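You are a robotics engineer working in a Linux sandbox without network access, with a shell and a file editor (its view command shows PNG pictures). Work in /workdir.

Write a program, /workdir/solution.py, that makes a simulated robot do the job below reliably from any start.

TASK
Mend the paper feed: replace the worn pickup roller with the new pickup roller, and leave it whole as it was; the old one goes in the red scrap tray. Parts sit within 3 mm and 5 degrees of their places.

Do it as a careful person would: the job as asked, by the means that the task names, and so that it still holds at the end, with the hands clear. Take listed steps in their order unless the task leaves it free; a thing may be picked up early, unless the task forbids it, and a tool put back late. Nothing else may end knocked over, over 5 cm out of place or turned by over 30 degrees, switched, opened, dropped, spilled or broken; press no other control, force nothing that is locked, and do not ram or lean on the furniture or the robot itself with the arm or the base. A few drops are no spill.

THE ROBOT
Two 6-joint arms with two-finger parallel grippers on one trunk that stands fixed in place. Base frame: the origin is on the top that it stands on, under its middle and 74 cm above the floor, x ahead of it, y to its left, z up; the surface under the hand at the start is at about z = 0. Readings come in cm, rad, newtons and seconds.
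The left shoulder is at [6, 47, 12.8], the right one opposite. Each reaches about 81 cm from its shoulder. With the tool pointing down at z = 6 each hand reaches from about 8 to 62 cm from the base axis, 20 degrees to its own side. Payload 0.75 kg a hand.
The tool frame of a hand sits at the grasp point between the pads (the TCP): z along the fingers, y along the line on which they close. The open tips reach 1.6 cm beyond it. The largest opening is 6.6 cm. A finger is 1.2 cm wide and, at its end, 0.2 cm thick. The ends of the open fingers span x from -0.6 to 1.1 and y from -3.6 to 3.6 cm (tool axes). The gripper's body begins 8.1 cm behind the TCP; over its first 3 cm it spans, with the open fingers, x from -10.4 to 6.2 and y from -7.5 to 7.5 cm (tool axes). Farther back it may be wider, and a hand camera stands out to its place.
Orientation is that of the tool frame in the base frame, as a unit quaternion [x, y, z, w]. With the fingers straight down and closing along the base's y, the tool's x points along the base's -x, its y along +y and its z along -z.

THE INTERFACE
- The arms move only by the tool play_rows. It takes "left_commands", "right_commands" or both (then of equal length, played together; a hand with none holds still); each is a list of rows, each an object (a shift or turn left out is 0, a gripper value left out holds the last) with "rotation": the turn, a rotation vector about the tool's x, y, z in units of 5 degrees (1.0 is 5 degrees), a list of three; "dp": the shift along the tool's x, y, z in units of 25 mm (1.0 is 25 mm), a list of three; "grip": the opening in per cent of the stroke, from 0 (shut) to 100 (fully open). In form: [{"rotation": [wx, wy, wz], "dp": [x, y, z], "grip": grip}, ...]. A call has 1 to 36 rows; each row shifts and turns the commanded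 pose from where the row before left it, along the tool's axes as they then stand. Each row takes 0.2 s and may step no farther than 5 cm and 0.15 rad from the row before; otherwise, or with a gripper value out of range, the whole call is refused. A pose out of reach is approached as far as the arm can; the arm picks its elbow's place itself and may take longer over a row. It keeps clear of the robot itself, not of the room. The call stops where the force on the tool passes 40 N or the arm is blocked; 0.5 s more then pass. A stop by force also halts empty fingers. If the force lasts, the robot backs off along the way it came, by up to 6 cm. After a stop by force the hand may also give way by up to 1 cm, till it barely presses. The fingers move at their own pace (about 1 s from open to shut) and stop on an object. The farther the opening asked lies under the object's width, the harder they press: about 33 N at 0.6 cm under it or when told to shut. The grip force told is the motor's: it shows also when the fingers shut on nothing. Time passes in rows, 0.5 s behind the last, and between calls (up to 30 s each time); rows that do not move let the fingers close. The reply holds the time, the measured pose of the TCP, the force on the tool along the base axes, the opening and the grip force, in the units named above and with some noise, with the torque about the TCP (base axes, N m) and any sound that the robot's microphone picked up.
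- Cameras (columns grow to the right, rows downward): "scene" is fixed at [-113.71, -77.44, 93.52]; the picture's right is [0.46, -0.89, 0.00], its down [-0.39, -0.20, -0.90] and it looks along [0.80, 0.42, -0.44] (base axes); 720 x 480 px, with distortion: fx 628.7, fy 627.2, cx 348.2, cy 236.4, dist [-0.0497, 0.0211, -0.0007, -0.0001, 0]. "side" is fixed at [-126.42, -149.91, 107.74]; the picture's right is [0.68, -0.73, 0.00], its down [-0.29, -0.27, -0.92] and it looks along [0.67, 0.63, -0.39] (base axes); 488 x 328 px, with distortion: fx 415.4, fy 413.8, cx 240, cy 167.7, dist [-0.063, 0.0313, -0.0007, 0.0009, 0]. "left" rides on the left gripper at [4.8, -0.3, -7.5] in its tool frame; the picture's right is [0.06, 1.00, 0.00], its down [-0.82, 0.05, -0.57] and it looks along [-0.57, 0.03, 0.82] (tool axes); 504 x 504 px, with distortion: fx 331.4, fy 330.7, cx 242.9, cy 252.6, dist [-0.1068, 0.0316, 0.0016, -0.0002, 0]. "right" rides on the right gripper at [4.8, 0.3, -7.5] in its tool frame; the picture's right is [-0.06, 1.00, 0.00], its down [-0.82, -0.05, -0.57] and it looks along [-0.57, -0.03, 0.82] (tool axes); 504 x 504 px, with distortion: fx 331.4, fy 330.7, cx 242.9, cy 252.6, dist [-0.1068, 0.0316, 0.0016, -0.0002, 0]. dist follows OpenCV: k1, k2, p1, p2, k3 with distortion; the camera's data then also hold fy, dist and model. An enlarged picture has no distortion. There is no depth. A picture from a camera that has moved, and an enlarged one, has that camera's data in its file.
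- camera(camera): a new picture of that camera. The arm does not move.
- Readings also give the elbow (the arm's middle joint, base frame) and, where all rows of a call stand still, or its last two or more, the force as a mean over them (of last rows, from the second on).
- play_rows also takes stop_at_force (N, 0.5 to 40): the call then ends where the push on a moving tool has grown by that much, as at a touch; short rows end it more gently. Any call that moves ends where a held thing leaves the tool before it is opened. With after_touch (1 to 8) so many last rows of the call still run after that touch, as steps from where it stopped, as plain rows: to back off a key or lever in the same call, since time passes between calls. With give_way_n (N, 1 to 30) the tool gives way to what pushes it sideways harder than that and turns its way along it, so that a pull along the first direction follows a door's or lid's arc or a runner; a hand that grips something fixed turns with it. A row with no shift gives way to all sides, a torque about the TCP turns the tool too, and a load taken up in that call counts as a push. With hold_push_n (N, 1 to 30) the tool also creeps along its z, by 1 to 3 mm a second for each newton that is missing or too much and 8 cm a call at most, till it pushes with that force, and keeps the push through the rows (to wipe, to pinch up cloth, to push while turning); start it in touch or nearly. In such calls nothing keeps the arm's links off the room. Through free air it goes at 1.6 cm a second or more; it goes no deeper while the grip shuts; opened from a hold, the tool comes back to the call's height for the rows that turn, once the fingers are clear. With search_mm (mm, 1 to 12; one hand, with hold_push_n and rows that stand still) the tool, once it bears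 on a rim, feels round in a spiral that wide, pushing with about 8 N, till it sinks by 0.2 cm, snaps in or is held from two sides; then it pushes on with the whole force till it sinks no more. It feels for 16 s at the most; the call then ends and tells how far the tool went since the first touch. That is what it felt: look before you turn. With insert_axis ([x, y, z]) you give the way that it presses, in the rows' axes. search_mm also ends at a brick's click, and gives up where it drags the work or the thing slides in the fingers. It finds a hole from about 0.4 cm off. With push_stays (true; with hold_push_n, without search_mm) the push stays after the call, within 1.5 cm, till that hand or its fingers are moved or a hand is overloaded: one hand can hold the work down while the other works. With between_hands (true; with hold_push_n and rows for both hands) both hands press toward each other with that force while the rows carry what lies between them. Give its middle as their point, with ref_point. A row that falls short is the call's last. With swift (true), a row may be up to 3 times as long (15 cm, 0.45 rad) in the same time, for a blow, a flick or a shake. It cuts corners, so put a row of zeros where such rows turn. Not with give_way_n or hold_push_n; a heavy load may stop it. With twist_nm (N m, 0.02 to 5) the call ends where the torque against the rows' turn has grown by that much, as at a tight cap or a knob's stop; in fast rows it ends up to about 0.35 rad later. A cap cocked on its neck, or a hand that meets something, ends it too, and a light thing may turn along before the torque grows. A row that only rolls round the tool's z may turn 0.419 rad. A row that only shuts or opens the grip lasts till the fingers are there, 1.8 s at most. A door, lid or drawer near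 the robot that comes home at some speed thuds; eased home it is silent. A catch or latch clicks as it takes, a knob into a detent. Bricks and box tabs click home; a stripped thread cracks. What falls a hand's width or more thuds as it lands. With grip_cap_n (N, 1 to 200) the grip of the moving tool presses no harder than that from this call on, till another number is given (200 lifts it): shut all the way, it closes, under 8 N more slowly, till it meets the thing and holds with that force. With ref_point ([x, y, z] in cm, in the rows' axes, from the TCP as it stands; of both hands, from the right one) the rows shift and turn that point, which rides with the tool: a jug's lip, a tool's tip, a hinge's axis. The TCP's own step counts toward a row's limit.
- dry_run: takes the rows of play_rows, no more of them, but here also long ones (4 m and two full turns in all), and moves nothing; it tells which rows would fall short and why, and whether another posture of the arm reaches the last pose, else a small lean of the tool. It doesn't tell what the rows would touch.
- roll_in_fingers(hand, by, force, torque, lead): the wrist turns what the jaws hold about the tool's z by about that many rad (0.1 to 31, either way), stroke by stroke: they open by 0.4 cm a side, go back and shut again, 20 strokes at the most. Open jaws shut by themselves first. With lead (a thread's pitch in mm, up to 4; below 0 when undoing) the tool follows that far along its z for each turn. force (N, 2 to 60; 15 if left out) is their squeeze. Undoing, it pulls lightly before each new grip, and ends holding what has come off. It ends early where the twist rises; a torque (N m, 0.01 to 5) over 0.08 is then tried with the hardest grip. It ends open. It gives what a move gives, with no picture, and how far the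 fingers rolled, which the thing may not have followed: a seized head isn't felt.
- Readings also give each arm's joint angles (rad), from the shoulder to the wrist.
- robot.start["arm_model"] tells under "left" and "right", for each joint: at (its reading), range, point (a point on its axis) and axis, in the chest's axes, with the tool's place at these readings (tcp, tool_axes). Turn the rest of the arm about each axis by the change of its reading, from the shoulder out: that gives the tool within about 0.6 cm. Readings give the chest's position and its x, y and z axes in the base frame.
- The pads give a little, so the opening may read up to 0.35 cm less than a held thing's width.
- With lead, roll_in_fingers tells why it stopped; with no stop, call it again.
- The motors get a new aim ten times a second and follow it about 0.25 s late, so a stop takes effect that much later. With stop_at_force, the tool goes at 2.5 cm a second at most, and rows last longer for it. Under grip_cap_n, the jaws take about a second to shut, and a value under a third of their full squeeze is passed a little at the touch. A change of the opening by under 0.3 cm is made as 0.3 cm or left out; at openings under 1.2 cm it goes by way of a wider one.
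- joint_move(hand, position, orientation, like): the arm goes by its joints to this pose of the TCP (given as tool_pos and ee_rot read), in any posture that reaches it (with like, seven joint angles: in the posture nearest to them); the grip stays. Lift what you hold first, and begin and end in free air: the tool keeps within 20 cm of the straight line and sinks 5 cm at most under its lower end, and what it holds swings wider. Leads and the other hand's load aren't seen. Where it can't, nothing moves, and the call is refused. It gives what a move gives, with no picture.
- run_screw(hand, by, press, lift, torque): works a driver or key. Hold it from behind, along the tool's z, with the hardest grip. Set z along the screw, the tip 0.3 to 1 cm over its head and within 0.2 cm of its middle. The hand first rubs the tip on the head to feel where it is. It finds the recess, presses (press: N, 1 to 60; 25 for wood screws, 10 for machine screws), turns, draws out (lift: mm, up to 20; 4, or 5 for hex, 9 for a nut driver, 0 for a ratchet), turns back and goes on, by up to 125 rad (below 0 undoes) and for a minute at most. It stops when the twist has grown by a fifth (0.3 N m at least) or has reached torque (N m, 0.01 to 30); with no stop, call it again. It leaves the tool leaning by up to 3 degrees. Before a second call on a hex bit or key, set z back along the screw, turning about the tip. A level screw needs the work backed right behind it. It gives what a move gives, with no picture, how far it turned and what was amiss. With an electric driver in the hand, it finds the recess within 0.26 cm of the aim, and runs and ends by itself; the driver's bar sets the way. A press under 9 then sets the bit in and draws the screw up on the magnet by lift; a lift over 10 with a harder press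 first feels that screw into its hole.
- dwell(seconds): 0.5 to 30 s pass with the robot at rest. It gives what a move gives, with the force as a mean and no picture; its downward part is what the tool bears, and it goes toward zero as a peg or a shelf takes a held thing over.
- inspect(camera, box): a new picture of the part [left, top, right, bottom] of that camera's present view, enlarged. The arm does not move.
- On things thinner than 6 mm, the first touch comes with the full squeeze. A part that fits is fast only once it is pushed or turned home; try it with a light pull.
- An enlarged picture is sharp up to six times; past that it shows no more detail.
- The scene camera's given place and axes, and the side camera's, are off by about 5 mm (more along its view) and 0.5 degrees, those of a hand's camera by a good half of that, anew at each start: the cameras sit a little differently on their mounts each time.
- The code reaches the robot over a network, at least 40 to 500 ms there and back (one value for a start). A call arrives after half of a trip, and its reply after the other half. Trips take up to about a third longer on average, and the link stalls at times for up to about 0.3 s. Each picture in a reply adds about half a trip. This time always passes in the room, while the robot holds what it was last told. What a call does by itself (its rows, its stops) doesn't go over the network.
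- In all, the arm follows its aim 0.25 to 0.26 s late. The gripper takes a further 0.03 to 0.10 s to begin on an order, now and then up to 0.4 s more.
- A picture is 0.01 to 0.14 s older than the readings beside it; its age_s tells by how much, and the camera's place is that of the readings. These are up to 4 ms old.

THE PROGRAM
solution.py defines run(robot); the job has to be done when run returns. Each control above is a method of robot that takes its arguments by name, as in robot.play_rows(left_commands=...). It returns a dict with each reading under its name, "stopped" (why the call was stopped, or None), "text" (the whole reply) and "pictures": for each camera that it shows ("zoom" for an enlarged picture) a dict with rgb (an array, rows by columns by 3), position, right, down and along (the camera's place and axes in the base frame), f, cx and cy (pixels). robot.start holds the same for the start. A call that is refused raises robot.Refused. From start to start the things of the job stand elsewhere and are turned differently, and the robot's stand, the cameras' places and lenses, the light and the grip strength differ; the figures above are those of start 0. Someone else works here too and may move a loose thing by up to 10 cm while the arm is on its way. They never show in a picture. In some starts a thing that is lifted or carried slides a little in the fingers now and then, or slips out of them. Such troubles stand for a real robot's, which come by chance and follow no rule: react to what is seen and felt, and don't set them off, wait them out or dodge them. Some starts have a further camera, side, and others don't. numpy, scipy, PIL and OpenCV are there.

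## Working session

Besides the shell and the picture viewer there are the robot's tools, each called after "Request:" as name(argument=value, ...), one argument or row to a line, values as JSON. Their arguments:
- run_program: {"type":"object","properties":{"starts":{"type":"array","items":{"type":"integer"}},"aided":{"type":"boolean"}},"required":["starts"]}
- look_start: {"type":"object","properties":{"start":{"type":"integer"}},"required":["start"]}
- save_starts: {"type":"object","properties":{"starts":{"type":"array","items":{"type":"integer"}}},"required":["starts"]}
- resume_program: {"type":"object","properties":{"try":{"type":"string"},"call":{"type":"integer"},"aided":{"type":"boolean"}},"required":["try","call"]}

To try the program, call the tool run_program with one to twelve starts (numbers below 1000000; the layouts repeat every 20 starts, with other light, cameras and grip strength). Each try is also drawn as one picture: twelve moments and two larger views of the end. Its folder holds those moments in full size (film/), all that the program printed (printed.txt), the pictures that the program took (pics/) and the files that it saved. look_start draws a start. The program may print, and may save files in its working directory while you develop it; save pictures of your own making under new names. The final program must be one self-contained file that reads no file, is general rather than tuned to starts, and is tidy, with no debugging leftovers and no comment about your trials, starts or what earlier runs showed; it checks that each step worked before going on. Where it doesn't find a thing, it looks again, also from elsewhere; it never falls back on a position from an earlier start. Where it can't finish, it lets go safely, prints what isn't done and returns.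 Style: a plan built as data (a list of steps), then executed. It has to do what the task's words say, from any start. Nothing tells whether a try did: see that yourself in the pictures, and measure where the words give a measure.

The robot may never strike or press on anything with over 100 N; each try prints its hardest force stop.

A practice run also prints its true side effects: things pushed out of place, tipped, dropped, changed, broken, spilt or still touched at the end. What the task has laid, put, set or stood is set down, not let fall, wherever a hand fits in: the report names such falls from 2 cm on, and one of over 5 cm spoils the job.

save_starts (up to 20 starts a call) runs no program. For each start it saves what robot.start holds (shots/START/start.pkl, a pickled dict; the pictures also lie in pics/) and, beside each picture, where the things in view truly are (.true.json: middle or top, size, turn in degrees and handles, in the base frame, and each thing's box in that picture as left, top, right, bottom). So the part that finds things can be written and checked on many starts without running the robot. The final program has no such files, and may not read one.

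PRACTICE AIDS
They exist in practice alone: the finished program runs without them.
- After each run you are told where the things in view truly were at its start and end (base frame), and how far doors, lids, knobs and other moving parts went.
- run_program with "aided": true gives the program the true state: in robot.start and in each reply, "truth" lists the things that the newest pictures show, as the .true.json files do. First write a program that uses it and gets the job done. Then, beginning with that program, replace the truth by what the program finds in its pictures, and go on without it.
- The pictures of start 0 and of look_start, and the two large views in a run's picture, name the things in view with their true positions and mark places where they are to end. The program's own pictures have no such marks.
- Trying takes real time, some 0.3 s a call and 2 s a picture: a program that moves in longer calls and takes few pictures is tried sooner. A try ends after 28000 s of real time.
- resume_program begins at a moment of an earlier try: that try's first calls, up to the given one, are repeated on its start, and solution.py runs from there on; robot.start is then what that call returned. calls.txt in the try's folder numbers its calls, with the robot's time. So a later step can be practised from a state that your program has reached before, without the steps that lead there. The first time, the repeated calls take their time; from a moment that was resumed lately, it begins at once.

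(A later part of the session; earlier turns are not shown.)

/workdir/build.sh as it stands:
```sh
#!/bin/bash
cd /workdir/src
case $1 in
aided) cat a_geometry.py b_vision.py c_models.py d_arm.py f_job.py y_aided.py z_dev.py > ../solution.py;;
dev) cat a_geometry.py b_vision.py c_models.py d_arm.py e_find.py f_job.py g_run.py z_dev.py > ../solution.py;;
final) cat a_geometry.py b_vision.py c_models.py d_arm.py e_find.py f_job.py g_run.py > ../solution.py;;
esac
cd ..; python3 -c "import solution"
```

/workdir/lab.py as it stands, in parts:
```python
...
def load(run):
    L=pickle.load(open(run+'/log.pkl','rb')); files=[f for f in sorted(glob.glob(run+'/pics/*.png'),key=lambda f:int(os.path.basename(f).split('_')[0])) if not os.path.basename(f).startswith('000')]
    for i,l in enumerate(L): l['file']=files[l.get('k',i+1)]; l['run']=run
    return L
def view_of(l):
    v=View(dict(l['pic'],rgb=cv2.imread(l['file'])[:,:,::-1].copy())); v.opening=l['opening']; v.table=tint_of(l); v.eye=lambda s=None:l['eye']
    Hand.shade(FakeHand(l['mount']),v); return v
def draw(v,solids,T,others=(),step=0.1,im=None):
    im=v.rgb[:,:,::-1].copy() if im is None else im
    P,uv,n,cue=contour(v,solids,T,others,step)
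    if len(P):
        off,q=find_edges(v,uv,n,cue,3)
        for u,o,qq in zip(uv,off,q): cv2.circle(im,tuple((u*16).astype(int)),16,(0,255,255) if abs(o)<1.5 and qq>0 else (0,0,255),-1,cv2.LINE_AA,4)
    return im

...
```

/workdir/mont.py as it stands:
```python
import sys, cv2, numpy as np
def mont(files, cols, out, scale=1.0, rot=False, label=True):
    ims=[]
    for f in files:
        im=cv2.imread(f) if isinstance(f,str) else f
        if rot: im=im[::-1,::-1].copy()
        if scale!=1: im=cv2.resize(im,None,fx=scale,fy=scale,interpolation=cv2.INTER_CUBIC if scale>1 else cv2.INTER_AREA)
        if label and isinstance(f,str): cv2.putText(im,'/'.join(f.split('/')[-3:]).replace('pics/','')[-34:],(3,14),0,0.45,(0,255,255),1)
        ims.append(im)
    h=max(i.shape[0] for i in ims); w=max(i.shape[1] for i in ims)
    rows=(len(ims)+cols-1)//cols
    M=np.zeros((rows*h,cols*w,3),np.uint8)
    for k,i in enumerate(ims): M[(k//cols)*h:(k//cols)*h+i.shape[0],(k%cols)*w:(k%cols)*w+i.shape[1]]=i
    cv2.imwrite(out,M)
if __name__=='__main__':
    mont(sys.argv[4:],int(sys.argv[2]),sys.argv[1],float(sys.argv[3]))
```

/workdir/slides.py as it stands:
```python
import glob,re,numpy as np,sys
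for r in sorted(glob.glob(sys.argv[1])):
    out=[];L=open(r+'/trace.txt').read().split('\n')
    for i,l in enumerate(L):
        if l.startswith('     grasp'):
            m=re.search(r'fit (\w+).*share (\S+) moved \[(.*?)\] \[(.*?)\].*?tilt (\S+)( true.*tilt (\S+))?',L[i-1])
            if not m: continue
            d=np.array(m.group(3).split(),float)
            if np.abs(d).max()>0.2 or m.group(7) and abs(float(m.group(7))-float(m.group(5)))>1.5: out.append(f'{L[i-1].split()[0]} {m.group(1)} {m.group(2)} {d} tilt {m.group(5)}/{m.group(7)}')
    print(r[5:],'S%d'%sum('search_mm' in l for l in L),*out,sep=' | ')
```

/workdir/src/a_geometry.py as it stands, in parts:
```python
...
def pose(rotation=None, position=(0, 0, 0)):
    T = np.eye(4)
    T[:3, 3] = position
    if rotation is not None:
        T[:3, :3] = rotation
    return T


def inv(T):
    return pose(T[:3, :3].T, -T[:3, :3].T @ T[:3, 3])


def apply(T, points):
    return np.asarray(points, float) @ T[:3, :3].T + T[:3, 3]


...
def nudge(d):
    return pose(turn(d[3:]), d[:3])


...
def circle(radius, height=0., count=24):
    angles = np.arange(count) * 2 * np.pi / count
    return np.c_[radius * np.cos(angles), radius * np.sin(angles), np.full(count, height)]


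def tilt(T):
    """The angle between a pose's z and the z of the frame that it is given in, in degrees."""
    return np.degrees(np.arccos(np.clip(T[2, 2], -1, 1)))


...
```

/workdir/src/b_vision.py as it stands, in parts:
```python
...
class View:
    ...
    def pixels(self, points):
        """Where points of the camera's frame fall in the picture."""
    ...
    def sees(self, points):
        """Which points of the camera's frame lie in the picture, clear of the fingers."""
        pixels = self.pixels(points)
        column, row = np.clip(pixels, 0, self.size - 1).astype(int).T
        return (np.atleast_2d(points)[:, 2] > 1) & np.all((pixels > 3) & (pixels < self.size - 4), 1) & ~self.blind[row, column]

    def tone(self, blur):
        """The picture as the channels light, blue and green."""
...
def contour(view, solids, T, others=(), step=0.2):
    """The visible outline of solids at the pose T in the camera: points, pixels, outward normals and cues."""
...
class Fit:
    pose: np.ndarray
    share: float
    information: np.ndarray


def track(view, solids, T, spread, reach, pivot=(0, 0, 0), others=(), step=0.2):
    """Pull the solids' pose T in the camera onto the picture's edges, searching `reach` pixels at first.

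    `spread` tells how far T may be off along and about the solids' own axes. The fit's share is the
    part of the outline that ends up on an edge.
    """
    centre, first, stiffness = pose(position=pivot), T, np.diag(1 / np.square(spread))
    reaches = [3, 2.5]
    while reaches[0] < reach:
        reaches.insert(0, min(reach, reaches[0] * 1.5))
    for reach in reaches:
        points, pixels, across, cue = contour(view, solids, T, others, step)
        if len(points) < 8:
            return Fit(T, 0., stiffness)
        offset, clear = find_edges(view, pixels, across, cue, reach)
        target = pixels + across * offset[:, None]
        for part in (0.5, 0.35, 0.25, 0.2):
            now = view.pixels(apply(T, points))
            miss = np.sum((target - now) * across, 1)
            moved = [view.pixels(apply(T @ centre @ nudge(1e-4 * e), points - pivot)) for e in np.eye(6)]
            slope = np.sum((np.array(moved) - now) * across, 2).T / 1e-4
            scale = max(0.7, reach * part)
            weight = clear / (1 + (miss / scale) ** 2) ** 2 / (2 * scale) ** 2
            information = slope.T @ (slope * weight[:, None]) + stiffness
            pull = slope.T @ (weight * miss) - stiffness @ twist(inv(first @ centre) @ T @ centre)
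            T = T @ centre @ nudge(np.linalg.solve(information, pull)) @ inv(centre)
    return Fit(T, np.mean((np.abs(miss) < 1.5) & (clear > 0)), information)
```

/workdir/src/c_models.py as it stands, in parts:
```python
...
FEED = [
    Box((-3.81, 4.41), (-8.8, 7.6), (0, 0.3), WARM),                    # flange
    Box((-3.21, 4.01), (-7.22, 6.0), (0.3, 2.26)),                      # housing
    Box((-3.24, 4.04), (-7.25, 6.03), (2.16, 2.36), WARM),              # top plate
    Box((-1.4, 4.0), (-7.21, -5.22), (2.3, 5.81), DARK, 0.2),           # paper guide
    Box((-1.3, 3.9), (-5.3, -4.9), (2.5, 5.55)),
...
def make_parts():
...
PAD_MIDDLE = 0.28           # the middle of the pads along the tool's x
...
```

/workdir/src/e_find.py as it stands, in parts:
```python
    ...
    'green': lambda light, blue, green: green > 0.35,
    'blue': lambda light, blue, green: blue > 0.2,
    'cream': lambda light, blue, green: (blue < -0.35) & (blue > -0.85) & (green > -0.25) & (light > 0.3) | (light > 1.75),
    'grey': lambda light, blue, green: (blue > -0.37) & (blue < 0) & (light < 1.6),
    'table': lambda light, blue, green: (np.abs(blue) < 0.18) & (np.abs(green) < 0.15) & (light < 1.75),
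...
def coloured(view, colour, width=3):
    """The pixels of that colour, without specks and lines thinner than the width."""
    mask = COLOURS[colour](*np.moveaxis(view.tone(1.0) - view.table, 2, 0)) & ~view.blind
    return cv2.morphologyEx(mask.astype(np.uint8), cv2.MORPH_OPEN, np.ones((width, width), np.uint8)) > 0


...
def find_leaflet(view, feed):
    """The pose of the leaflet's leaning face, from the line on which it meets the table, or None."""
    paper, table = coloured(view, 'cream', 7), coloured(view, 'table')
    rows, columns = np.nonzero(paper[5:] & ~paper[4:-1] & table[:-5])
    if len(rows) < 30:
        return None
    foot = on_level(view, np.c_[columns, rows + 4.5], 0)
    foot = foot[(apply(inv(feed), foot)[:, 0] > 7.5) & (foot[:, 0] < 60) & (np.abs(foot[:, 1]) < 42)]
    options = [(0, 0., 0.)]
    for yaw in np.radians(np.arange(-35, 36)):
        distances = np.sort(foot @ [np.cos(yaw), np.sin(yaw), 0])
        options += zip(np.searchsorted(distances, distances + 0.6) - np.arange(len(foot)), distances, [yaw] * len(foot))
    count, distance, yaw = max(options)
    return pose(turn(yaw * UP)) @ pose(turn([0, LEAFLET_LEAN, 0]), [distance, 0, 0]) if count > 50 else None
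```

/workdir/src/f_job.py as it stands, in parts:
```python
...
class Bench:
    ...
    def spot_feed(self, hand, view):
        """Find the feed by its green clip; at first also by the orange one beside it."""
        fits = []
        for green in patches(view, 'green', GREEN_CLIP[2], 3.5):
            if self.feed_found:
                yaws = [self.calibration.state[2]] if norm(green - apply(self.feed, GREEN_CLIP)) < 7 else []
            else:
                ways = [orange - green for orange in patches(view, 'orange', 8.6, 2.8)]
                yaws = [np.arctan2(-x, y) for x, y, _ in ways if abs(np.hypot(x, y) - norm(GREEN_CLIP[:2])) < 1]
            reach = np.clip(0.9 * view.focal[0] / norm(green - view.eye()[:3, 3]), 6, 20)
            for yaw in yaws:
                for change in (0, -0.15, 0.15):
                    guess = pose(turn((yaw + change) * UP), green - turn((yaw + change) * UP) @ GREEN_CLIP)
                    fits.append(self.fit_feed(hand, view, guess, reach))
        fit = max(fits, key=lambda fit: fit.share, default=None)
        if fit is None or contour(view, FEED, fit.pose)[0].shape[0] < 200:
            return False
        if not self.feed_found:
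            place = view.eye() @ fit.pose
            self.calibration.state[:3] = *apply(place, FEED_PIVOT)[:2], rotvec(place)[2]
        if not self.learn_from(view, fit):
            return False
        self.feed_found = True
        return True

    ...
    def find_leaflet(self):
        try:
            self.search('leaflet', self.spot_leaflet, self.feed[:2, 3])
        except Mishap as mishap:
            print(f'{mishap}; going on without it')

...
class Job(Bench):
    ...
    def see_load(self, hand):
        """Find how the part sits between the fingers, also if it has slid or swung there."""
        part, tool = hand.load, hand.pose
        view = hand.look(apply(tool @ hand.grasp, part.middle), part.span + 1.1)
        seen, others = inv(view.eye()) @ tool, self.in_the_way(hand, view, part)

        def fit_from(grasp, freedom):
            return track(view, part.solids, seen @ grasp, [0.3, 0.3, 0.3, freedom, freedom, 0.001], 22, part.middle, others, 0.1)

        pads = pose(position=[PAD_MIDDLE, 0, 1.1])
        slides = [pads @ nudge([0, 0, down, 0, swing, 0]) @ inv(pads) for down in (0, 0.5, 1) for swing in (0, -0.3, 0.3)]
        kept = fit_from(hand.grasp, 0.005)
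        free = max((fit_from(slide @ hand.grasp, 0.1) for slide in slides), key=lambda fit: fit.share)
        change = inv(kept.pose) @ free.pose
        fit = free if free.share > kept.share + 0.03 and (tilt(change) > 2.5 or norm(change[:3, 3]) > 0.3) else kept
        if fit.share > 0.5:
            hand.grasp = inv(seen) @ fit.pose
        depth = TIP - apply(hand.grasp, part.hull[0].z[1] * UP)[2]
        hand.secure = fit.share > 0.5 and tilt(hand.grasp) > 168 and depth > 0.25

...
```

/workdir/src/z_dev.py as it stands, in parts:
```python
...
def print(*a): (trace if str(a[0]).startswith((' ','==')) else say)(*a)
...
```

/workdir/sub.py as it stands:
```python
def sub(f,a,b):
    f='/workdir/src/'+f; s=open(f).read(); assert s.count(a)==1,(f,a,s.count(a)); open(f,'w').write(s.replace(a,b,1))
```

```bash
cd /workdir; ls runs | tail -14; R=$(ls -d runs/016_*3012*); grep -n "#5[0-9] \|#6[0-9] \|#4[5-9] " $R/trace.txt | cut -c1-220; grep "^#5[4-7] " $R/texts.txt | cut -c1-900
```

```text
015_start808
015_start909
016_start1213
016_start2014
016_start2115
016_start2216
016_start2317
016_start2418
016_start2519
016_start2600
016_start2701
016_start2803
016_start2906
016_start3012
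86:  #45 63.1 r n1 [ -5.95 -14.49   5.37]  lag [ 0.08 -0.27 -0.2 ] F [ 0.3  0.4 -3.1] w 5.29   
88:  #46 65.8 r n9 [ 0.18  0.12 12.74]  lag [ 0.18 -0.15 -0.26] F [-1.8 -5.4 -2.5] w 5.29   
89:  #47 fit feed share 0.99 moved [-0.06  0.02 -0.02] [0.16 0.09 0.17] 
92:  #48 67.4 r n2 [ 0.32  0.43 11.7 ]  lag [0.39 0.09 0.15] F [ 0.4 -0.1  2.7] w 5.29   
93:  #49 68.6 r n2 [-0.03  0.42 10.81]  lag [0.21 0.18 0.3 ] F [1.  0.1 2.7] w 5.29   
94:  #50 69.6 r n1 [-0.05  0.34 10.17]  lag [0.16 0.18 0.35] F [-0.6  0.9  2.7] w 5.29   
95:  #51 70.5 r n1 [-0.12  0.21  9.39]  lag [0.06 0.09 0.27] F [-0.3  0.5  2.9] w 5.29   
96:  #52 71.5 r n1 [-0.03  0.3   8.71]  lag [0.06 0.15 0.29] F [-0.1  1.3  2.2] w 5.29   
97:  #53 72.4 r n1 [0.05 0.4  8.12]  lag [0.1  0.26 0.4 ] F [-0.6  0.3  2.6] w 5.29   
98:  #54 73.3 r n1 [0.11 0.31 7.87]  lag [0.2  0.24 0.36] F [0.3 1.6 2.5] w 5.29   
99:  #55 75.2 r n1 [-0.09  0.31  7.73]  lag [-0.01  0.24  0.22] F [-1.   2.3  6.5] w 3.81   
102:  #57 78.9 r n1 [-0.11 -0.09 11.04]  lag [ 0.   -0.02  0.  ] F [-0.4 -2.1 -0.6] w 1.0   
104:  #58 80.8 r n6 [-0.14 -0.27 13.91]  lag [ 0.01 -0.23 -0.7 ] F [-0.2  1.2 -4.4] w 1.0   
105:  #59 82.4 r n1 [-0.23 -0.16 14.04]  lag [-0.08 -0.13 -0.57] F [-0.6 -0.7 -1.9] w 6.56   
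107:  #60 83.5 r n2 [ 0.12  0.47 13.25]  lag [0.11 0.19 0.25] F [0.1 1.5 2.3] w 6.56   
108:  #61 fit feed share 0.97 moved [-0.01  0.01  0.  ] [-0.07  0.04  0.07] 
110:  #62 fit gear share 0.75 moved [ 0.01  0.02 -0.01] [ 0.09 -0.    0.  ] world [ 19.01 -14.38   6.89] tilt 0.1 true [19.0, -14.4, 6.9] tilt 0 yaw -105.0
112:  #63 85.6 r n1 [ 0.12  0.47 13.19]  lag [0.1  0.2  0.19] F [1.2 2.5 2. ] w 5.27   
114:  #64 86.8 r n2 [ 0.11  0.46 13.17]  lag [0.1  0.18 0.17] F [-0.3  0.6  0.3] w 5.27   
115:  #65 fit feed share 0.99 moved [ 0.02 -0.01 -0.01] [-0.04  0.02  0.01] 
118:  #66 88.5 r n2 [ 0.03  0.21 11.85]  lag [0.07 0.05 0.47] F [0.6 1.6 2.1] w 5.27   
119:  #67 89.7 r n2 [ 0.09  0.33 10.67]  lag [0.14 0.15 0.39] F [1.6 1.1 3.4] w 5.27   
120:  #68 90.6 r n1 [0.01 0.36 9.97]  lag [0.1  0.21 0.39] F [0.  1.4 2.7] w 5.27   
121:  #69 91.6 r n1 [-0.08  0.28  9.28]  lag [0.01 0.18 0.39] F [-1.4  1.   2.2] w 5.27   
#54 time: 73.3 | left_tool_pos: [24.96, 34.96, 25.88] | left_ee_rot: [0.001, 1.0, 0.002, 0.003] | left_force: [-0.3, -0.5, 0.2] | left_ft_torque: [0.01, -0.05, 0.02] | left_grip_width: 6.59 | left_grip_force: 0.1 | left_joint angles: [0.571, -0.44, 0.0, 1.899, -0.005, 1.682, 0.567] | left_elbow: [-0.2, 51.02, 42.48] | right_tool_pos: [19.33, -13.39, 8.03] | right_ee_rot: [0.726, -0.687, 0.021, -0.024] | right_force: [0.3, 1.6, 2.5] | right_ft_torque: [-0.16, -0.05, -0.01] | right_grip_width: 5.29 | right_grip_force: 0.1 | right_joint angles: [1.225, 0.106, 0.0, 1.951, -0.068, 1.059, -0.368] | right_elbow: [9.1, -38.4, 42.0] | right joints allow a turn about the tool's z of: [3.316, -2.618] | chest position: [-0.01, 0.0, 12.79] | chest axes: [[1.0, 0.0, 0.0], [0.0, 1.0, 0.0], [0.0, 0.0, 1.0]]
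#55 time: 75.2 | left_tool_pos: [24.96, 34.96, 25.88] | left_ee_rot: [0.001, 1.0, 0.002, 0.003] | left_force: [0.3, -0.6, -0.3] | left_mean force: [0.12, -0.44, -0.22] | left_ft_torque: [0.0, 0.01, 0.01] | left_grip_width: 6.59 | left_grip_force: 0.0 | left_joint angles: [0.571, -0.44, 0.0, 1.899, -0.005, 1.682, 0.567] | left_elbow: [-0.2, 51.02, 42.48] | right_tool_pos: [19.12, -13.39, 7.89] | right_ee_rot: [0.727, -0.686, 0.021, -0.021] | right_force: [-1.0, 2.3, 6.5] | right_mean force: [-0.8, 0.43, 5.37] | right_ft_torque: [-0.26, 0.06, 0.01] | right_grip_width: 3.81 | right_grip_force: 28.7 | right_joint angles: [1.23, 0.11, 0.0, 1.953, -0.065, 1.061, -0.37] | right_elbow: [9.11, -38.29, 42.0] | right joints allow a turn about the tool's z of: [3.316, -2.618] | chest position: [-0.01, 0.0, 12.79] | chest axes: [[1.0, 0.0, 0.0], [0.0, 1.0, 0.0], [0.0, 0.0, 1.0]]
#56 time: 77.7 | left_tool_pos: [24.96, 34.96, 25.88] | left_ee_rot: [0.001, 1.0, 0.002, 0.003] | left_force: [0.3, -0.4, 0.3] | left_ft_torque: [0.01, 0.0, 0.03] | left_grip_width: 6.59 | left_grip_force: 0.0 | left_joint angles: [0.571, -0.44, 0.0, 1.899, -0.005, 1.682, 0.567] | left_elbow: [-0.2, 51.02, 42.48] | right_tool_pos: [19.2, -13.82, 11.19] | right_ee_rot: [0.725, -0.688, 0.027, -0.011] | right_force: [1.0, 2.2, 1.1] | right_ft_torque: [-0.1, 0.08, -0.02] | right_grip_width: 0.0 | right_grip_force: 21.3 | right_joint angles: [1.225, 0.065, 0.0, 1.888, -0.065, 1.19, -0.372] | right_elbow: [8.71, -39.59, 42.39] | right joints allow a turn about the tool's z of: [3.316, -2.618] | chest position: [-0.01, 0.0, 12.79] | chest axes: [[1.0, 0.0, 0.0], [0.0, 1.0, 0.0], [0.0, 0.0, 1.0]] | stopped in row 7 (right hand): the held thing left the tool; the commanded pose is now the measure
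#57 time: 78.9 | left_tool_pos: [24.96, 34.96, 25.88] | left_ee_rot: [0.001, 1.0, 0.002, 0.003] | left_force: [1.2, 0.0, -0.3] | left_mean force: [0.31, 0.15, -0.13] | left_ft_torque: [0.0, 0.01, -0.02] | left_grip_width: 6.59 | left_grip_force: 0.0 | left_joint angles: [0.571, -0.44, 0.0, 1.899, -0.005, 1.682, 0.567] | left_elbow: [-0.2, 51.02, 42.48] | right_tool_pos: [19.2, -13.84, 11.19] | right_ee_rot: [0.725, -0.688, 0.028, -0.01] | right_force: [-0.4, -2.1, -0.6] | right_mean force: [-0.41, -0.55, 0.19] | right_ft_torque: [0.14, -0.07, 0.01] | right_grip_width: 1.0 | right_grip_force: 0.1 | right_joint angles: [1.225, 0.065, 0.0, 1.888, -0.065, 1.192, -0.374] | right_elbow: [8.71, -39.59, 42.39] | right joints allow a turn about the tool's z of: [3.316, -2.618] | chest position: [-0.01, 0.0, 12.79] | chest axes: [[1.0, 0.0, 0.0], [0.0, 1.0, 0.0], [0.0, 0.0, 1.0]]
```

```bash
cd /workdir; R=$(ls -d runs/016_*2418*); awk '/#23[6-9] |#24[0-9] |#25[0-3] /{p=1} /#256 /{p=0} p' $R/trace.txt | cut -c1-220 | head -90
```

```text
  #236 302.6 l n1 [-9.26 -3.04  4.07]  lag [ 0.03 -0.15 -0.04] F [ 1.6 -3.8  0.8] w 3.39   
  #237 303.6 l n1 [-9.21 -3.    3.96]  lag [ 0.1  -0.12 -0.05] F [ 1.  -3.9  1.6] w 3.39   
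  #238 fit clip share 1.00 moved [-0.   -0.02 -0.02] [0.   0.01 0.  ] world [24.71 -2.12  0.68] tilt 0.0 true [24.7, -2.0, 0.7] tilt 0 yaw -90.0
  #239 fit clip share 1.00 moved [0.01 0.02 0.08] [ 0.01 -0.02 -0.  ] world [24.72 -2.1   0.76] tilt 0.0 true [24.7, -2.0, 0.7] tilt 0 yaw -90.0
  - descend
  #240 305.7 l n1 [-9.19 -3.06  3.66]  lag [ 0.17 -0.18  0.35] F [-0.1 -1.1  2.8] w 3.39   
  #241 306.7 l n1 [-9.32 -3.05  3.05]  lag [ 0.1  -0.21  0.45] F [ 0.4 -2.2  1.8] w 3.39   
  #242 307.7 l n1 [-9.28 -3.03  2.34]  lag [ 0.11 -0.22  0.44] F [ 0.4 -1.9  2.5] w 3.39   
  #243 308.8 l n1 [-9.24 -3.04  2.02]  lag [ 0.14 -0.22  0.4 ] F [ 0.9 -1.8  2.9] w 3.39   
  #244 310.0 l n1 [-9.26 -3.    1.9 ]  lag [ 0.13 -0.19  0.28] F [-1.   2.5  3.2] w 1.5   
  - rise_to
  #245 311.6 l n4 [-9.39 -2.56  2.82] part [-9.42 -2.22  0.99] lag [-0.03  0.25 -1.56] F [-0.5  0.4 -4. ] w 1.5   
  #246 312.9 l n2 [-9.37 -2.61  3.91] part [-9.4  -2.26  2.08] lag [-0.02  0.2  -1.61] F [ 0.7 -0.8 -4.2] w 1.5   
  #247 fit clip share 1.00 moved [-0.15 -0.03 -0.01] [-0.    0.04 -0.  ] world [24.45 -1.69  2.77] tilt 2.2 true [24.5, -1.6, 2.8] tilt 2 yaw -89.0
     grasp [ 0.25 -0.15  1.86] [ 0.06 -0.06] True tilt 2.2
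 -- put_on_shaft left
 -- travel left
  - rise_to
  #248 315.2 l n3 [-9.35 -2.61  5.75] part [-9.53 -2.29  3.91] lag [-0.01  0.2  -1.59] F [-0.3 -0.9 -4.5] w 1.5   
  #249 317.7 l n8 [ 0.3  -0.19 13.5 ] part [ 0.15  0.06 11.65] lag [ 0.14  0.06 -0.01] F [-6.6 11.1 -3.3] w 1.5   
  #250 fit feed share 0.97 moved [-0.03 -0.02 -0.  ] [-0.07  0.04 -0.03] 
     chi 0.4 True
  #251 fit clip share 0.86 moved [-0.03  0.03  0.08] [ 0.    0.02 -0.  ] world [34.13  0.7  12.43] tilt 0.3 true [34.1, 0.7, 12.4] tilt 0 yaw -89.0
     grasp [ 0.03 -0.18  1.68] [16.28 -0.2 ] False tilt 16.1
SAY put the clip back and press it home: the clip does not sit well in the fingers
 -- travel left
  #252 321.3 l n6 [-9.02 -1.68  6.22] part [-9.19 -1.19  4.61] lag [ 0.06 -0.33  0.4 ] F [ 0.9 -1.9  2. ] w 1.5   
 -- set_down left
  #254 fit clip share 1.00 moved [ 0.02  0.13 -0.04] [-0.  0.  0.] world [24.83 -0.43  5.26] tilt 0.7 true [24.8, -0.4, 5.0] tilt 16 yaw -90.0
     grasp [ 0.14 -0.15  1.76] [16.28 -0.2 ] False tilt 0.7
  - descend
  #255 323.8 l n1 [-9.05 -1.5   5.23] part [-9.21 -0.88  3.57] lag [ 0.07 -0.28  0.34] F [ 0.7 -2.3  2.1] w 1.5   
```

```bash
cd /workdir; cat > t17.py <<'E'
from lab import *
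run=glob.glob('runs/016_*2418')[0]
L=load(run); parts=make_parts()
ims=[]
for l in L:
    if l['n'] in (247,251,254):
        v=view_of(l); p=parts[l['load']]
        print(l['n'],l['file'],[(w,round(s,2)) for w,_,s in l['fits']])
        ims.append(v.rgb[:,:,::-1].copy())
        ims.append(draw(v,p.solids,l['fits'][0][1]))
        if l['n']==251:
            seen=inv(l['mount'])
            pads = pose(position=[PAD_MIDDLE, 0, 1.1])
            best=None
            for down in (0,0.5,1):
                for swing in (0,-0.3,0.3):
                    s=pads @ nudge([0, 0, down, 0, swing, 0]) @ inv(pads)
                    f=track(v,p.solids,seen@s@l['grasp'],[.3,.3,.3,.1,.1,.001],22,p.middle,(),0.1)
                    print(down,swing,round(f.share,2),(inv(seen)@f.pose)[:3,3],tilt(inv(seen)@f.pose), len(contour(v,p.solids,f.pose,(),0.1)[0]))
                    if best is None or f.share>best.share: best=f
            ims.append(draw(v,p.solids,best.pose))
for i,im in enumerate(ims): cv2.imwrite(f'v/a{i}.png',im)
print([im.shape for im in ims])
E
python3 t17.py; python3 mont.py v/m.png 4 0.7 v/a0.png v/a1.png v/a5.png v/a6.png v/a2.png v/a3.png v/a4.png
```

```text
247 runs/016_start2418/pics/284_zoom.png [('clip', np.float64(1.0))]
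251 runs/016_start2418/pics/289_zoom.png [('clip', np.float64(0.86))]
0 0 0.98 [0.254 0.005 1.821] 178.13905673934653 51
0 -0.3 1.0 [0.026 0.014 1.69 ] 163.58736833671242 25
0 0.3 0.87 [ 0.235 -0.     2.05 ] 169.5244990304694 55
0.5 0 0.98 [0.238 0.007 1.902] 176.87802036093697 54
0.5 -0.3 0.06 [-0.05  -0.22   2.266] 162.99304188819048 30
0.5 0.3 0.81 [0.167 0.021 2.293] 167.84914380473901 58
1 0 0.05 [ 0.283 -0.133  2.874] 179.30148415838627 59
1 -0.3 0.1 [ 0.079 -0.104  2.827] 162.54761450269513 29
1 0.3 0.06 [ 0.443 -0.203  2.729] 162.58409784529238 68
254 runs/016_start2418/pics/292_zoom.png [('clip', np.float64(1.0))]
[(504, 504, 3), (504, 504, 3), (504, 504, 3), (504, 504, 3), (504, 504, 3), (504, 504, 3), (504, 504, 3)]
```

View /workdir/v/m.png

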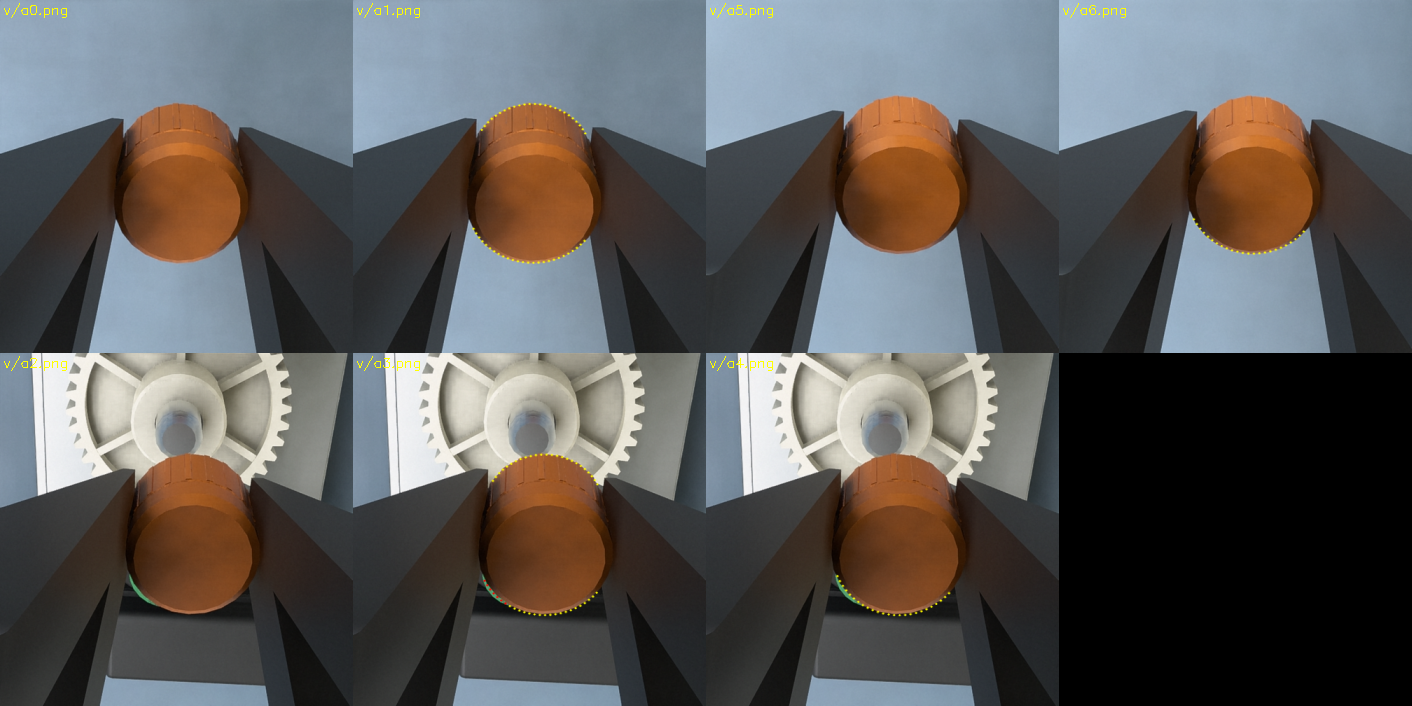

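```bash
cd /workdir; cat > t18.py <<'E'
from lab import *
run=glob.glob('runs/016_*2317')[0]
L=load(run); k=0
for l in L[:3]:
    v=view_of(l); print(l['n'],l['hand'],v.table)
    im=v.rgb[:,:,::-1].copy(); cv2.imwrite(f'v/a{k}.png',im); k+=1
    m=im.copy(); m[coloured(v,'cream',7)]=(0,255,255); m[coloured(v,'table')]=(255,0,0); cv2.imwrite(f'v/a{k}.png',m); k+=1
    t=v.tone(1.0)-v.table
    for r in range(380,500,20): print(r,t[r,250],t[r,120])
E
python3 t18.py; python3 mont.py v/m.png 4 0.7 v/a0.png v/a1.png v/a2.png v/a3.png; python3 slides.py 'runs/01[3-6]_*' | cut -c1-250 | grep '|.*|'
```

```text
3 right [0.    0.245 0.012]
380 [ 1.468 -0.349  0.009] [ 1.512 -0.36   0.005]
400 [ 1.516 -0.358  0.011] [ 0.913 -0.348  0.008]
420 [ 1.233 -0.335  0.013] [ 1.545 -0.363  0.004]
440 [ 1.171 -0.331  0.006] [ 0.788 -0.338 -0.001]
460 [ 1.519 -0.373  0.009] [ 1.552 -0.357  0.008]
480 [ 1.486 -0.38   0.01 ] [ 1.556 -0.371  0.01 ]
5 right [0.    0.245 0.012]
380 [ 0.938  0.021 -0.009] [0.864 0.027 0.001]
400 [ 0.985  0.027 -0.012] [ 0.92  -0.003 -0.002]
420 [ 1.001  0.037 -0.005] [ 0.847 -0.006  0.005]
440 [ 0.984  0.    -0.005] [ 0.88   0.012 -0.002]
460 [ 1.019  0.034 -0.011] [ 1.034 -0.229 -0.019]
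480 [ 1.005  0.041 -0.007] [ 0.599 -0.08   0.007]
7 right [0.    0.245 0.012]
380 [ 0.309 -1.259 -0.577] [ 0.755  0.    -0.   ]
400 [ 0.854 -0.036 -0.037] [0.763 0.005 0.013]
420 [ 0.895  0.034 -0.012] [0.809 0.023 0.003]
440 [ 0.926  0.005 -0.002] [0.793 0.024 0.002]
460 [0.898 0.013 0.001] [ 0.796 -0.014  0.002]
480 [0.875 0.001 0.004] [ 0.659 -0.03  -0.005]
015_start404 | S0 | #32 clip 1.00 [-0.04 -0.1  -0.21] tilt 0.6/1
016_start2418 | S0 | #254 clip 1.00 [ 0.02  0.13 -0.04] tilt 0.7/16
```

View /workdir/v/m.png

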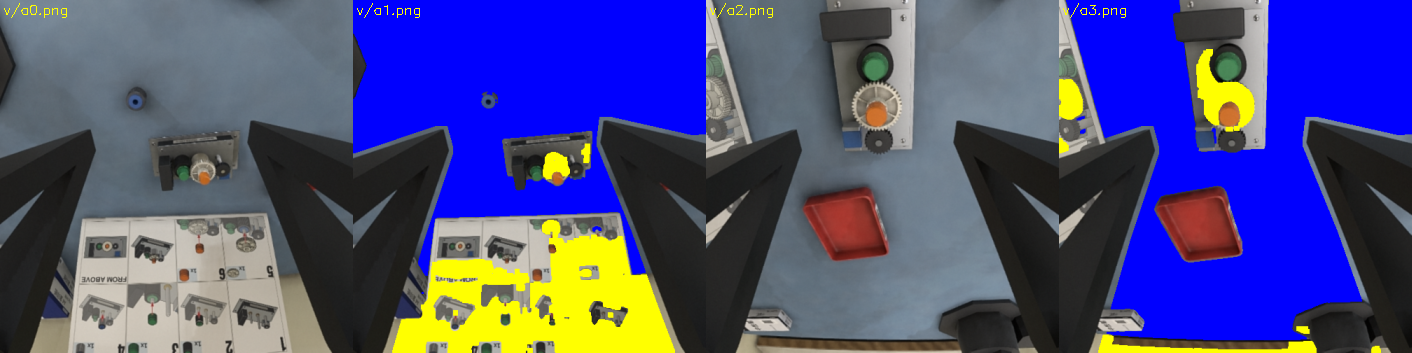

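```bash
cd /workdir; cat t16.py; cat > t19.py <<'E'
from lab import *
parts=make_parts()
rows=[]
for run in sorted(glob.glob('runs/01[456]_*')):
    L=load(run); acc={}
    for l in L:
        if 'zoom' not in l['file']: continue
        for who,T,share in l['fits'][:1]:
            if who in parts and share>0.6:
                v=view_of(l); t=v.tone(1.0)-v.table
                for colour,r,h in parts[who].paint:
                    P=apply(T,circle(r,h)); ok=v.sees(P)
                    if ok.sum()<5: continue
                    c,rw=v.pixels(P[ok]).astype(int).T
                    acc.setdefault((who,colour),[]).append(np.median(t[rw,c],0))
    print(run[9:].ljust(10),' '.join('%s/%s L%.2f-%.2f b%.2f..%.2f |'%(k[0][:4],k[1][:2],np.min(a,0)[0],np.max(a,0)[0],np.min(a,0)[1],np.max(a,0)[1]) for k,a in sorted(acc.items()) if k not in (('worn roller','blue'),)))
E
python3 t19.py
```

```text
from lab import *
parts=make_parts(); rows={}
for run in sorted(glob.glob('runs/01[2-9]_*')):
    for l in load(run):
        if 'zoom' not in l['file'] or not l['fits']: continue
        who,T,share=l['fits'][-1]
        if who not in parts or share<.55: continue
        v=view_of(l); t=v.tone(1.)-v.table; p=parts[who]; val=[]
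        for c,r,h in p.paint:
            P=apply(T,r*Drum(r,(0,0)).circle(0.2)[0]+h*UP); u=v.pixels(P[v.sees(P)]).astype(int); val+=list(np.median(t[u[:,1],u[:,0]],0))
        rows.setdefault((who,l['where'][who] if l['where'][who] in('hand','shaft','tray') else 'table'),[]).append(val)
for k in sorted(rows):
    r=np.array(rows[k])
    if r.shape[1]>3: r=np.c_[r,r[:,3]/r[:,0]]
    print(k,len(r),*np.percentile(r,[0,50,100],axis=0).T.round(2))
start20    clip/or L0.42-1.05 b-1.73..-1.37 | gear/cr L0.80-1.35 b-0.46..-0.44 | new /bl L0.49-0.85 b0.44..0.55 | new /gr L0.36-0.63 b-0.26..-0.25 | worn/cr L0.63-1.30 b-0.53..-0.51 |
start32    clip/or L0.52-1.01 b-1.69..-1.25 | gear/cr L0.98-1.49 b-0.44..-0.43 | new /bl L0.55-1.00 b0.40..0.64 | new /gr L0.41-0.76 b-0.24..-0.24 | worn/cr L0.84-1.28 b-0.51..-0.51 |
start101   clip/or L0.41-1.09 b-1.75..-1.34 | gear/cr L0.82-1.29 b-0.44..-0.43 | new /bl L0.54-0.88 b0.39..0.53 | new /gr L0.38-0.67 b-0.25..-0.24 | worn/cr L0.71-1.19 b-0.50..-0.49 |
start1010  clip/or L0.55-1.34 b-1.71..-1.23 | gear/cr L1.16-1.72 b-0.43..-0.42 | new /bl L0.64-1.07 b0.44..0.57 | new /gr L0.47-0.82 b-0.26..-0.23 | worn/cr L0.90-1.57 b-0.49..-0.48 |
start1111  clip/or L0.49-1.03 b-1.75..-1.36 | gear/cr L0.91-1.42 b-0.47..-0.45 | new /bl L0.52-0.84 b0.42..0.56 | new /gr L0.38-0.63 b-0.27..-0.25 | worn/cr L0.74-1.12 b-0.52..-0.50 |
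start1213  clip/or L0.41-0.68 b-1.64..-1.36 | gear/cr L0.68-1.05 b-0.43..-0.43 | new /bl L0.57-0.57 b0.57..0.57 | new /gr L0.41-0.41 b-0.23..-0.23 | worn/cr L0.51-0.57 b-0.49..-0.48 |
start202   clip/or L0.41-1.03 b-1.71..-1.29 | gear/cr L0.77-1.21 b-0.44..-0.43 | new /bl L0.49-0.80 b0.40..0.56 | new /gr L0.33-0.61 b-0.24..-0.24 | worn/cr L0.59-1.28 b-0.52..-0.48 |
start303   clip/or L0.49-1.30 b-1.74..-1.44 | gear/cr L1.22-1.67 b-0.45..-0.43 | new /bl L0.72-1.31 b0.46..0.62 | new /gr L0.52-0.98 b-0.26..-0.24 | worn/cr L0.85-1.51 b-0.53..-0.49 |
start404   clip/or L0.54-1.14 b-1.69..-1.36 | gear/cr L0.91-1.66 b-0.45..-0.44 | new /bl L0.57-0.94 b0.40..0.61 | new /gr L0.42-0.70 b-0.26..-0.25 | worn/cr L0.81-1.42 b-0.52..-0.49 |
start505   clip/or L0.45-1.01 b-1.74..-1.41 | gear/cr L0.93-1.38 b-0.46..-0.44 | new /bl L0.53-0.87 b0.35..0.56 | new /gr L0.39-0.64 b-0.27..-0.25 | worn/cr L0.70-1.38 b-0.53..-0.48 |
start606   clip/or L0.44-1.13 b-1.71..-1.53 | gear/cr L0.92-1.37 b-0.45..-0.43 | new /bl L0.53-1.12 b0.42..0.59 | new /gr L0.38-0.79 b-0.26..-0.24 | worn/cr L0.69-1.60 b-0.54..-0.49 |
start707   clip/or L0.51-1.12 b-1.75..-1.35 | gear/cr L0.99-1.53 b-0.47..-0.45 | new /bl L0.54-0.94 b0.41..0.57 | new /gr L0.40-0.71 b-0.27..-0.25 | worn/cr L0.75-1.20 b-0.53..-0.51 |
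start808   clip/or L0.53-1.03 b-1.71..-1.42 | gear/cr L0.91-1.38 b-0.45..-0.44 | new /bl L0.56-0.93 b0.43..0.58 | new /gr L0.40-0.74 b-0.26..-0.25 | worn/cr L0.73-1.21 b-0.52..-0.50 |
start909   clip/or L0.46-1.00 b-1.70..-1.36 | gear/cr L0.83-1.47 b-0.45..-0.44 | new /bl L0.52-0.85 b0.38..0.59 | new /gr L0.38-0.64 b-0.26..-0.25 | worn/cr L0.74-1.33 b-0.52..-0.50 |
start1213  clip/or L0.37-0.84 b-1.72..-1.26 | gear/cr L0.62-1.03 b-0.43..-0.42 | new /bl L0.33-0.57 b0.28..0.58 | new /gr L0.25-0.44 b-0.24..-0.24 | worn/cr L0.51-0.78 b-0.49..-0.48 |
start2014  clip/or L0.53-1.20 b-1.69..-1.41 | gear/cr L0.88-1.47 b-0.45..-0.43 | new /bl L0.46-1.13 b0.35..0.52 | new /gr L0.38-0.84 b-0.26..-0.24 | worn/cr L0.74-1.29 b-0.51..-0.50 |
start2115  clip/or L0.47-1.14 b-1.69..-1.33 | gear/cr L0.95-1.47 b-0.45..-0.43 | new /bl L0.48-0.94 b0.37..0.59 | new /gr L0.35-0.72 b-0.24..-0.19 | worn/cr L0.71-1.27 b-0.52..-0.48 |
start2216  clip/or L0.60-1.40 b-1.75..-1.26 | gear/cr L1.06-1.63 b-0.45..-0.42 | new /bl L0.60-1.57 b0.38..0.63 | new /gr L0.48-1.16 b-0.26..-0.23 | worn/cr L0.92-1.67 b-0.52..-0.49 |
start2317  clip/or L0.45-0.92 b-1.72..-1.36 | gear/cr L0.69-1.25 b-0.46..-0.44 | new /bl L0.45-0.86 b0.34..0.57 | new /gr L0.33-0.64 b-0.26..-0.23 | worn/cr L0.53-1.00 b-0.52..-0.48 |
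start2418  clip/or L0.52-1.22 b-1.75..-1.42 | gear/cr L0.89-1.44 b-0.45..-0.43 | new /bl L0.69-1.21 b0.42..0.62 | new /gr L0.49-0.93 b-0.27..-0.23 | worn/cr L0.87-1.35 b-0.53..-0.50 |
start2519  clip/or L0.47-1.15 b-1.66..-1.35 | gear/cr L0.80-1.43 b-0.44..-0.43 | new /bl L0.61-1.04 b0.38..0.59 | new /gr L0.43-0.77 b-0.26..-0.24 | worn/cr L0.64-1.14 b-0.51..-0.50 |
start2600  clip/or L0.48-1.07 b-1.68..-1.37 | gear/cr L0.89-1.32 b-0.45..-0.44 | new /bl L0.43-0.90 b0.32..0.56 | new /gr L0.31-0.67 b-0.25..-0.24 | worn/cr L0.69-1.38 b-0.53..-0.50 |
start2701  clip/or L0.50-1.23 b-1.63..-1.37 | gear/cr L0.89-1.50 b-0.45..-0.43 | new /bl L0.57-1.08 b0.36..0.56 | new /gr L0.40-0.82 b-0.26..-0.25 | worn/cr L0.84-1.20 b-0.51..-0.50 |
start2803  clip/or L0.54-1.33 b-1.74..-1.28 | gear/cr L1.07-1.80 b-0.47..-0.35 | new /bl L0.56-1.13 b0.40..0.63 | new /gr L0.40-0.88 b-0.26..-0.22 | worn/cr L0.73-1.56 b-0.55..-0.50 |
start2906  clip/or L0.48-1.08 b-1.71..-1.34 | gear/cr L0.83-1.45 b-0.45..-0.43 | new /bl L0.46-0.91 b0.25..0.58 | new /gr L0.37-0.67 b-0.26..-0.21 | worn/cr L0.70-1.37 b-0.53..-0.49 |
start3012  clip/or L0.56-1.20 b-1.75..-1.32 | gear/cr L1.07-1.39 b-0.46..-0.45 | new /bl L0.46-1.13 b0.29..0.63 | new /gr L0.37-0.85 b-0.26..-0.25 | worn/cr L0.87-1.39 b-0.53..-0.52 |
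```

```bash
cd /workdir; cat > /tmp/p.py <<'E'
from sub import sub
sub('b_vision.py',"""    share: float
    information: np.ndarray
""","""    share: float            # the part of the outline that lies on edges of the picture
    count: int              # the number of the outline's points
    information: np.ndarray
""")
sub('b_vision.py',"""    `spread` tells how far T may be off along and about the solids' own axes. The fit's share is the
    part of the outline that ends up on an edge.
""","""    `spread` tells how far T may be off along and about the solids' own axes.
""")
sub('b_vision.py',"return Fit(T, 0., stiffness)","return Fit(T, 0., 1, stiffness)")
sub('b_vision.py',"(clear > 0)), information)","(clear > 0)), len(points), information)")
sub('f_job.py',"if fit is None or contour(view, FEED, fit.pose)[0].shape[0] < 200:","if fit is None or fit.count < 200:")
sub('f_job.py',"""        pads = pose(position=[PAD_MIDDLE, 0, 1.1])
""","""        def merit(fit):
            return fit.share * min(1., 1.1 * fit.count / kept.count) - 0.004 * tilt(inv(kept.pose) @ fit.pose)

        pads = pose(position=[PAD_MIDDLE, 0, 1.1])
""")
sub('f_job.py',"""key=lambda fit: fit.share)
        change = inv(kept.pose) @ free.pose
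        fit = free if free.share > kept.share + 0.03 and""","""key=merit)
        change = inv(kept.pose) @ free.pose
        fit = free if merit(free) > kept.share + 0.02 and""")
sub('e_find.py',"""    'grey': lambda""","""    'paper': lambda light, blue, green: (blue < -0.22) & (blue > -0.85) & (green > -0.25) & (light > 0.5) | (light > 1.75),
    'grey': lambda""")
sub('e_find.py',"blue > 0.2,","blue > 0.17,")
sub('e_find.py',"coloured(view, 'cream', 7)","coloured(view, 'paper', 7)")
E
python3 /tmp/p.py 2>&1 || PYTHONPATH=. python3 /tmp/p.py; cat > t20.py <<'E'
from lab import *
for run in sorted(glob.glob('runs/01[456]_*')):
    L=load(run); out=[]
    for l in L[:3]:
        if 'zoom' in l['file']: continue
        v=view_of(l); t=l['truth'].get('leaflet'); 
        feed=L[4]['feed']
        r=find_leaflet(v,feed)
        if r is None: out.append('None'); continue
        yaw=np.arctan2(-r[0,1],r[1,1])
        out.append('%.1f/%.0f'%(np.dot(np.subtract(t['centre'],r[:3,3]),[np.cos(yaw),np.sin(yaw),0]),np.degrees(yaw)-t['yaw']) if t else 'notruth')
    print(run[14:],out,end='; ')
E
python3 t20.py
```

```text
20 ['notruth', 'None', 'None']; 32 ['5.5/89', '10.2/90', '10.5/91']; 101 ['16.2/95', '14.5/94', '8.9/96']; 1010 ['10.2/95', '11.0/95', 'None']; 1111 ['7.5/91', '9.9/90', 'None']; 1213 ['10.4/90', '9.9/91', 'None']; 202 ['notruth', '8.9/92', 'None']; 303 ['None', '8.1/89', '7.5/89']; 404 ['notruth', '8.7/84', '8.9/89']; 505 ['notruth', '9.9/91', '9.8/89']; 606 ['notruth', 'None', 'None']; 707 ['notruth', 'None', 'None']; 808 ['notruth', 'None', 'None']; 909 ['notruth', 'None', 'None']; 1213 ['10.5/90', '9.8/91', 'None']; 2014 ['3.5/87', 'None', 'None']; 2115 ['notruth', '10.0/89', '9.0/90']; 2216 ['notruth', '10.1/92', '10.4/93']; 2317 ['notruth', '10.1/90', 'None'];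 2418 ['notruth', 'None', 'None']; 2519 ['notruth', 'notruth', 'None']; 2600 ['notruth', 'None', 'None']; 2701 ['16.3/96', '13.6/90', '8.7/96']; 2803 ['None', '8.3/88', '7.6/89']; 2906 ['notruth', 'None', 'None']; 3012 ['5.8/89', '9.9/91', '10.4/91']; 
```

```bash
cd /workdir; cat > t20.py <<'E'
from lab import *
k=0
for run in sorted(glob.glob('runs/01[56]_*')):
    L=load(run)
    for l in L[:3]:
        if 'zoom' in l['file']: continue
        v=view_of(l); r=find_leaflet(v,L[4]['feed'])
        if r is None: continue
        im=v.rgb[:,:,::-1].copy()
        for u in v.pixels(apply(inv(l['eye'])@r,[[0,y,0] for y in range(-30,30)])): cv2.circle(im,tuple(u.astype(int)),3,(0,0,255),-1)
        cv2.imwrite('v/a%02d.png'%k,im); k+=1; break
    else: print(run,'none')
print(k)
E
rm -f v/a*.png; python3 t20.py; python3 mont.py v/m.png 6 0.4 v/a??.png
```

```text
24
```

View /workdir/v/m.png

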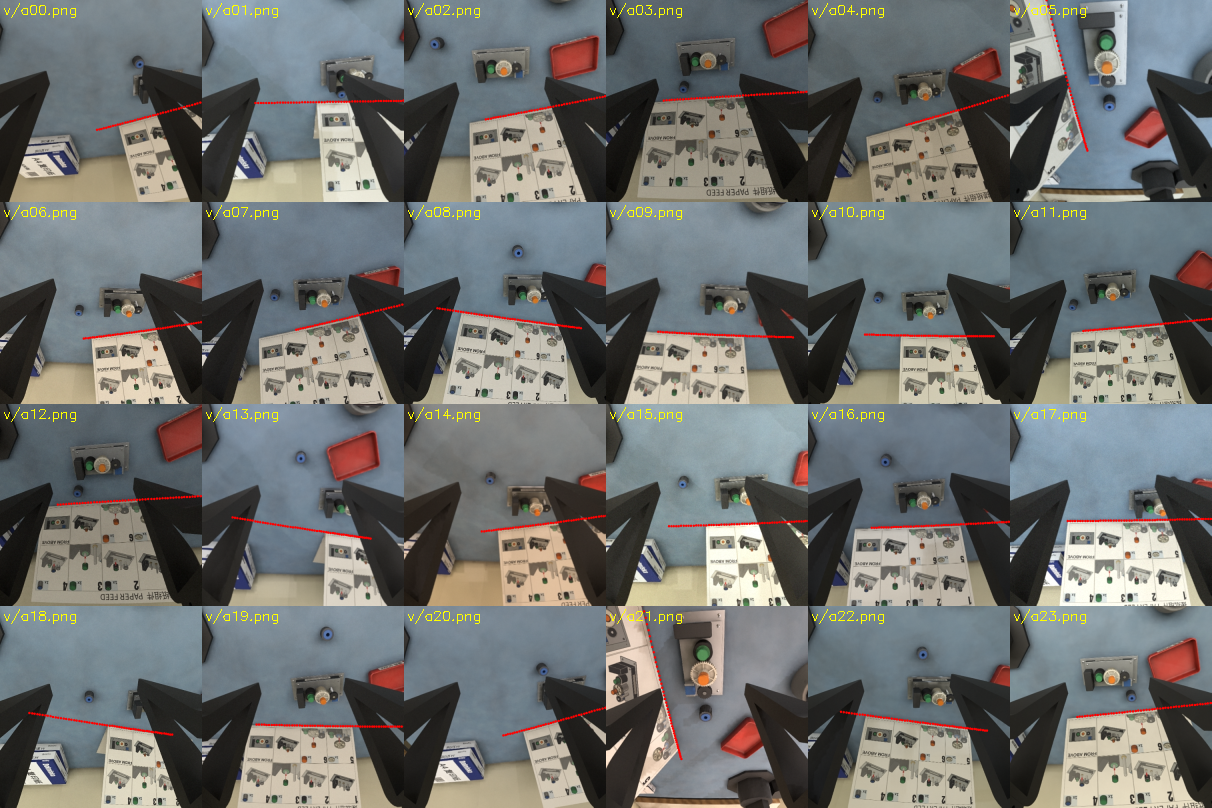

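```bash
cd /workdir; ./build.sh dev
```

```text
(no output)
```

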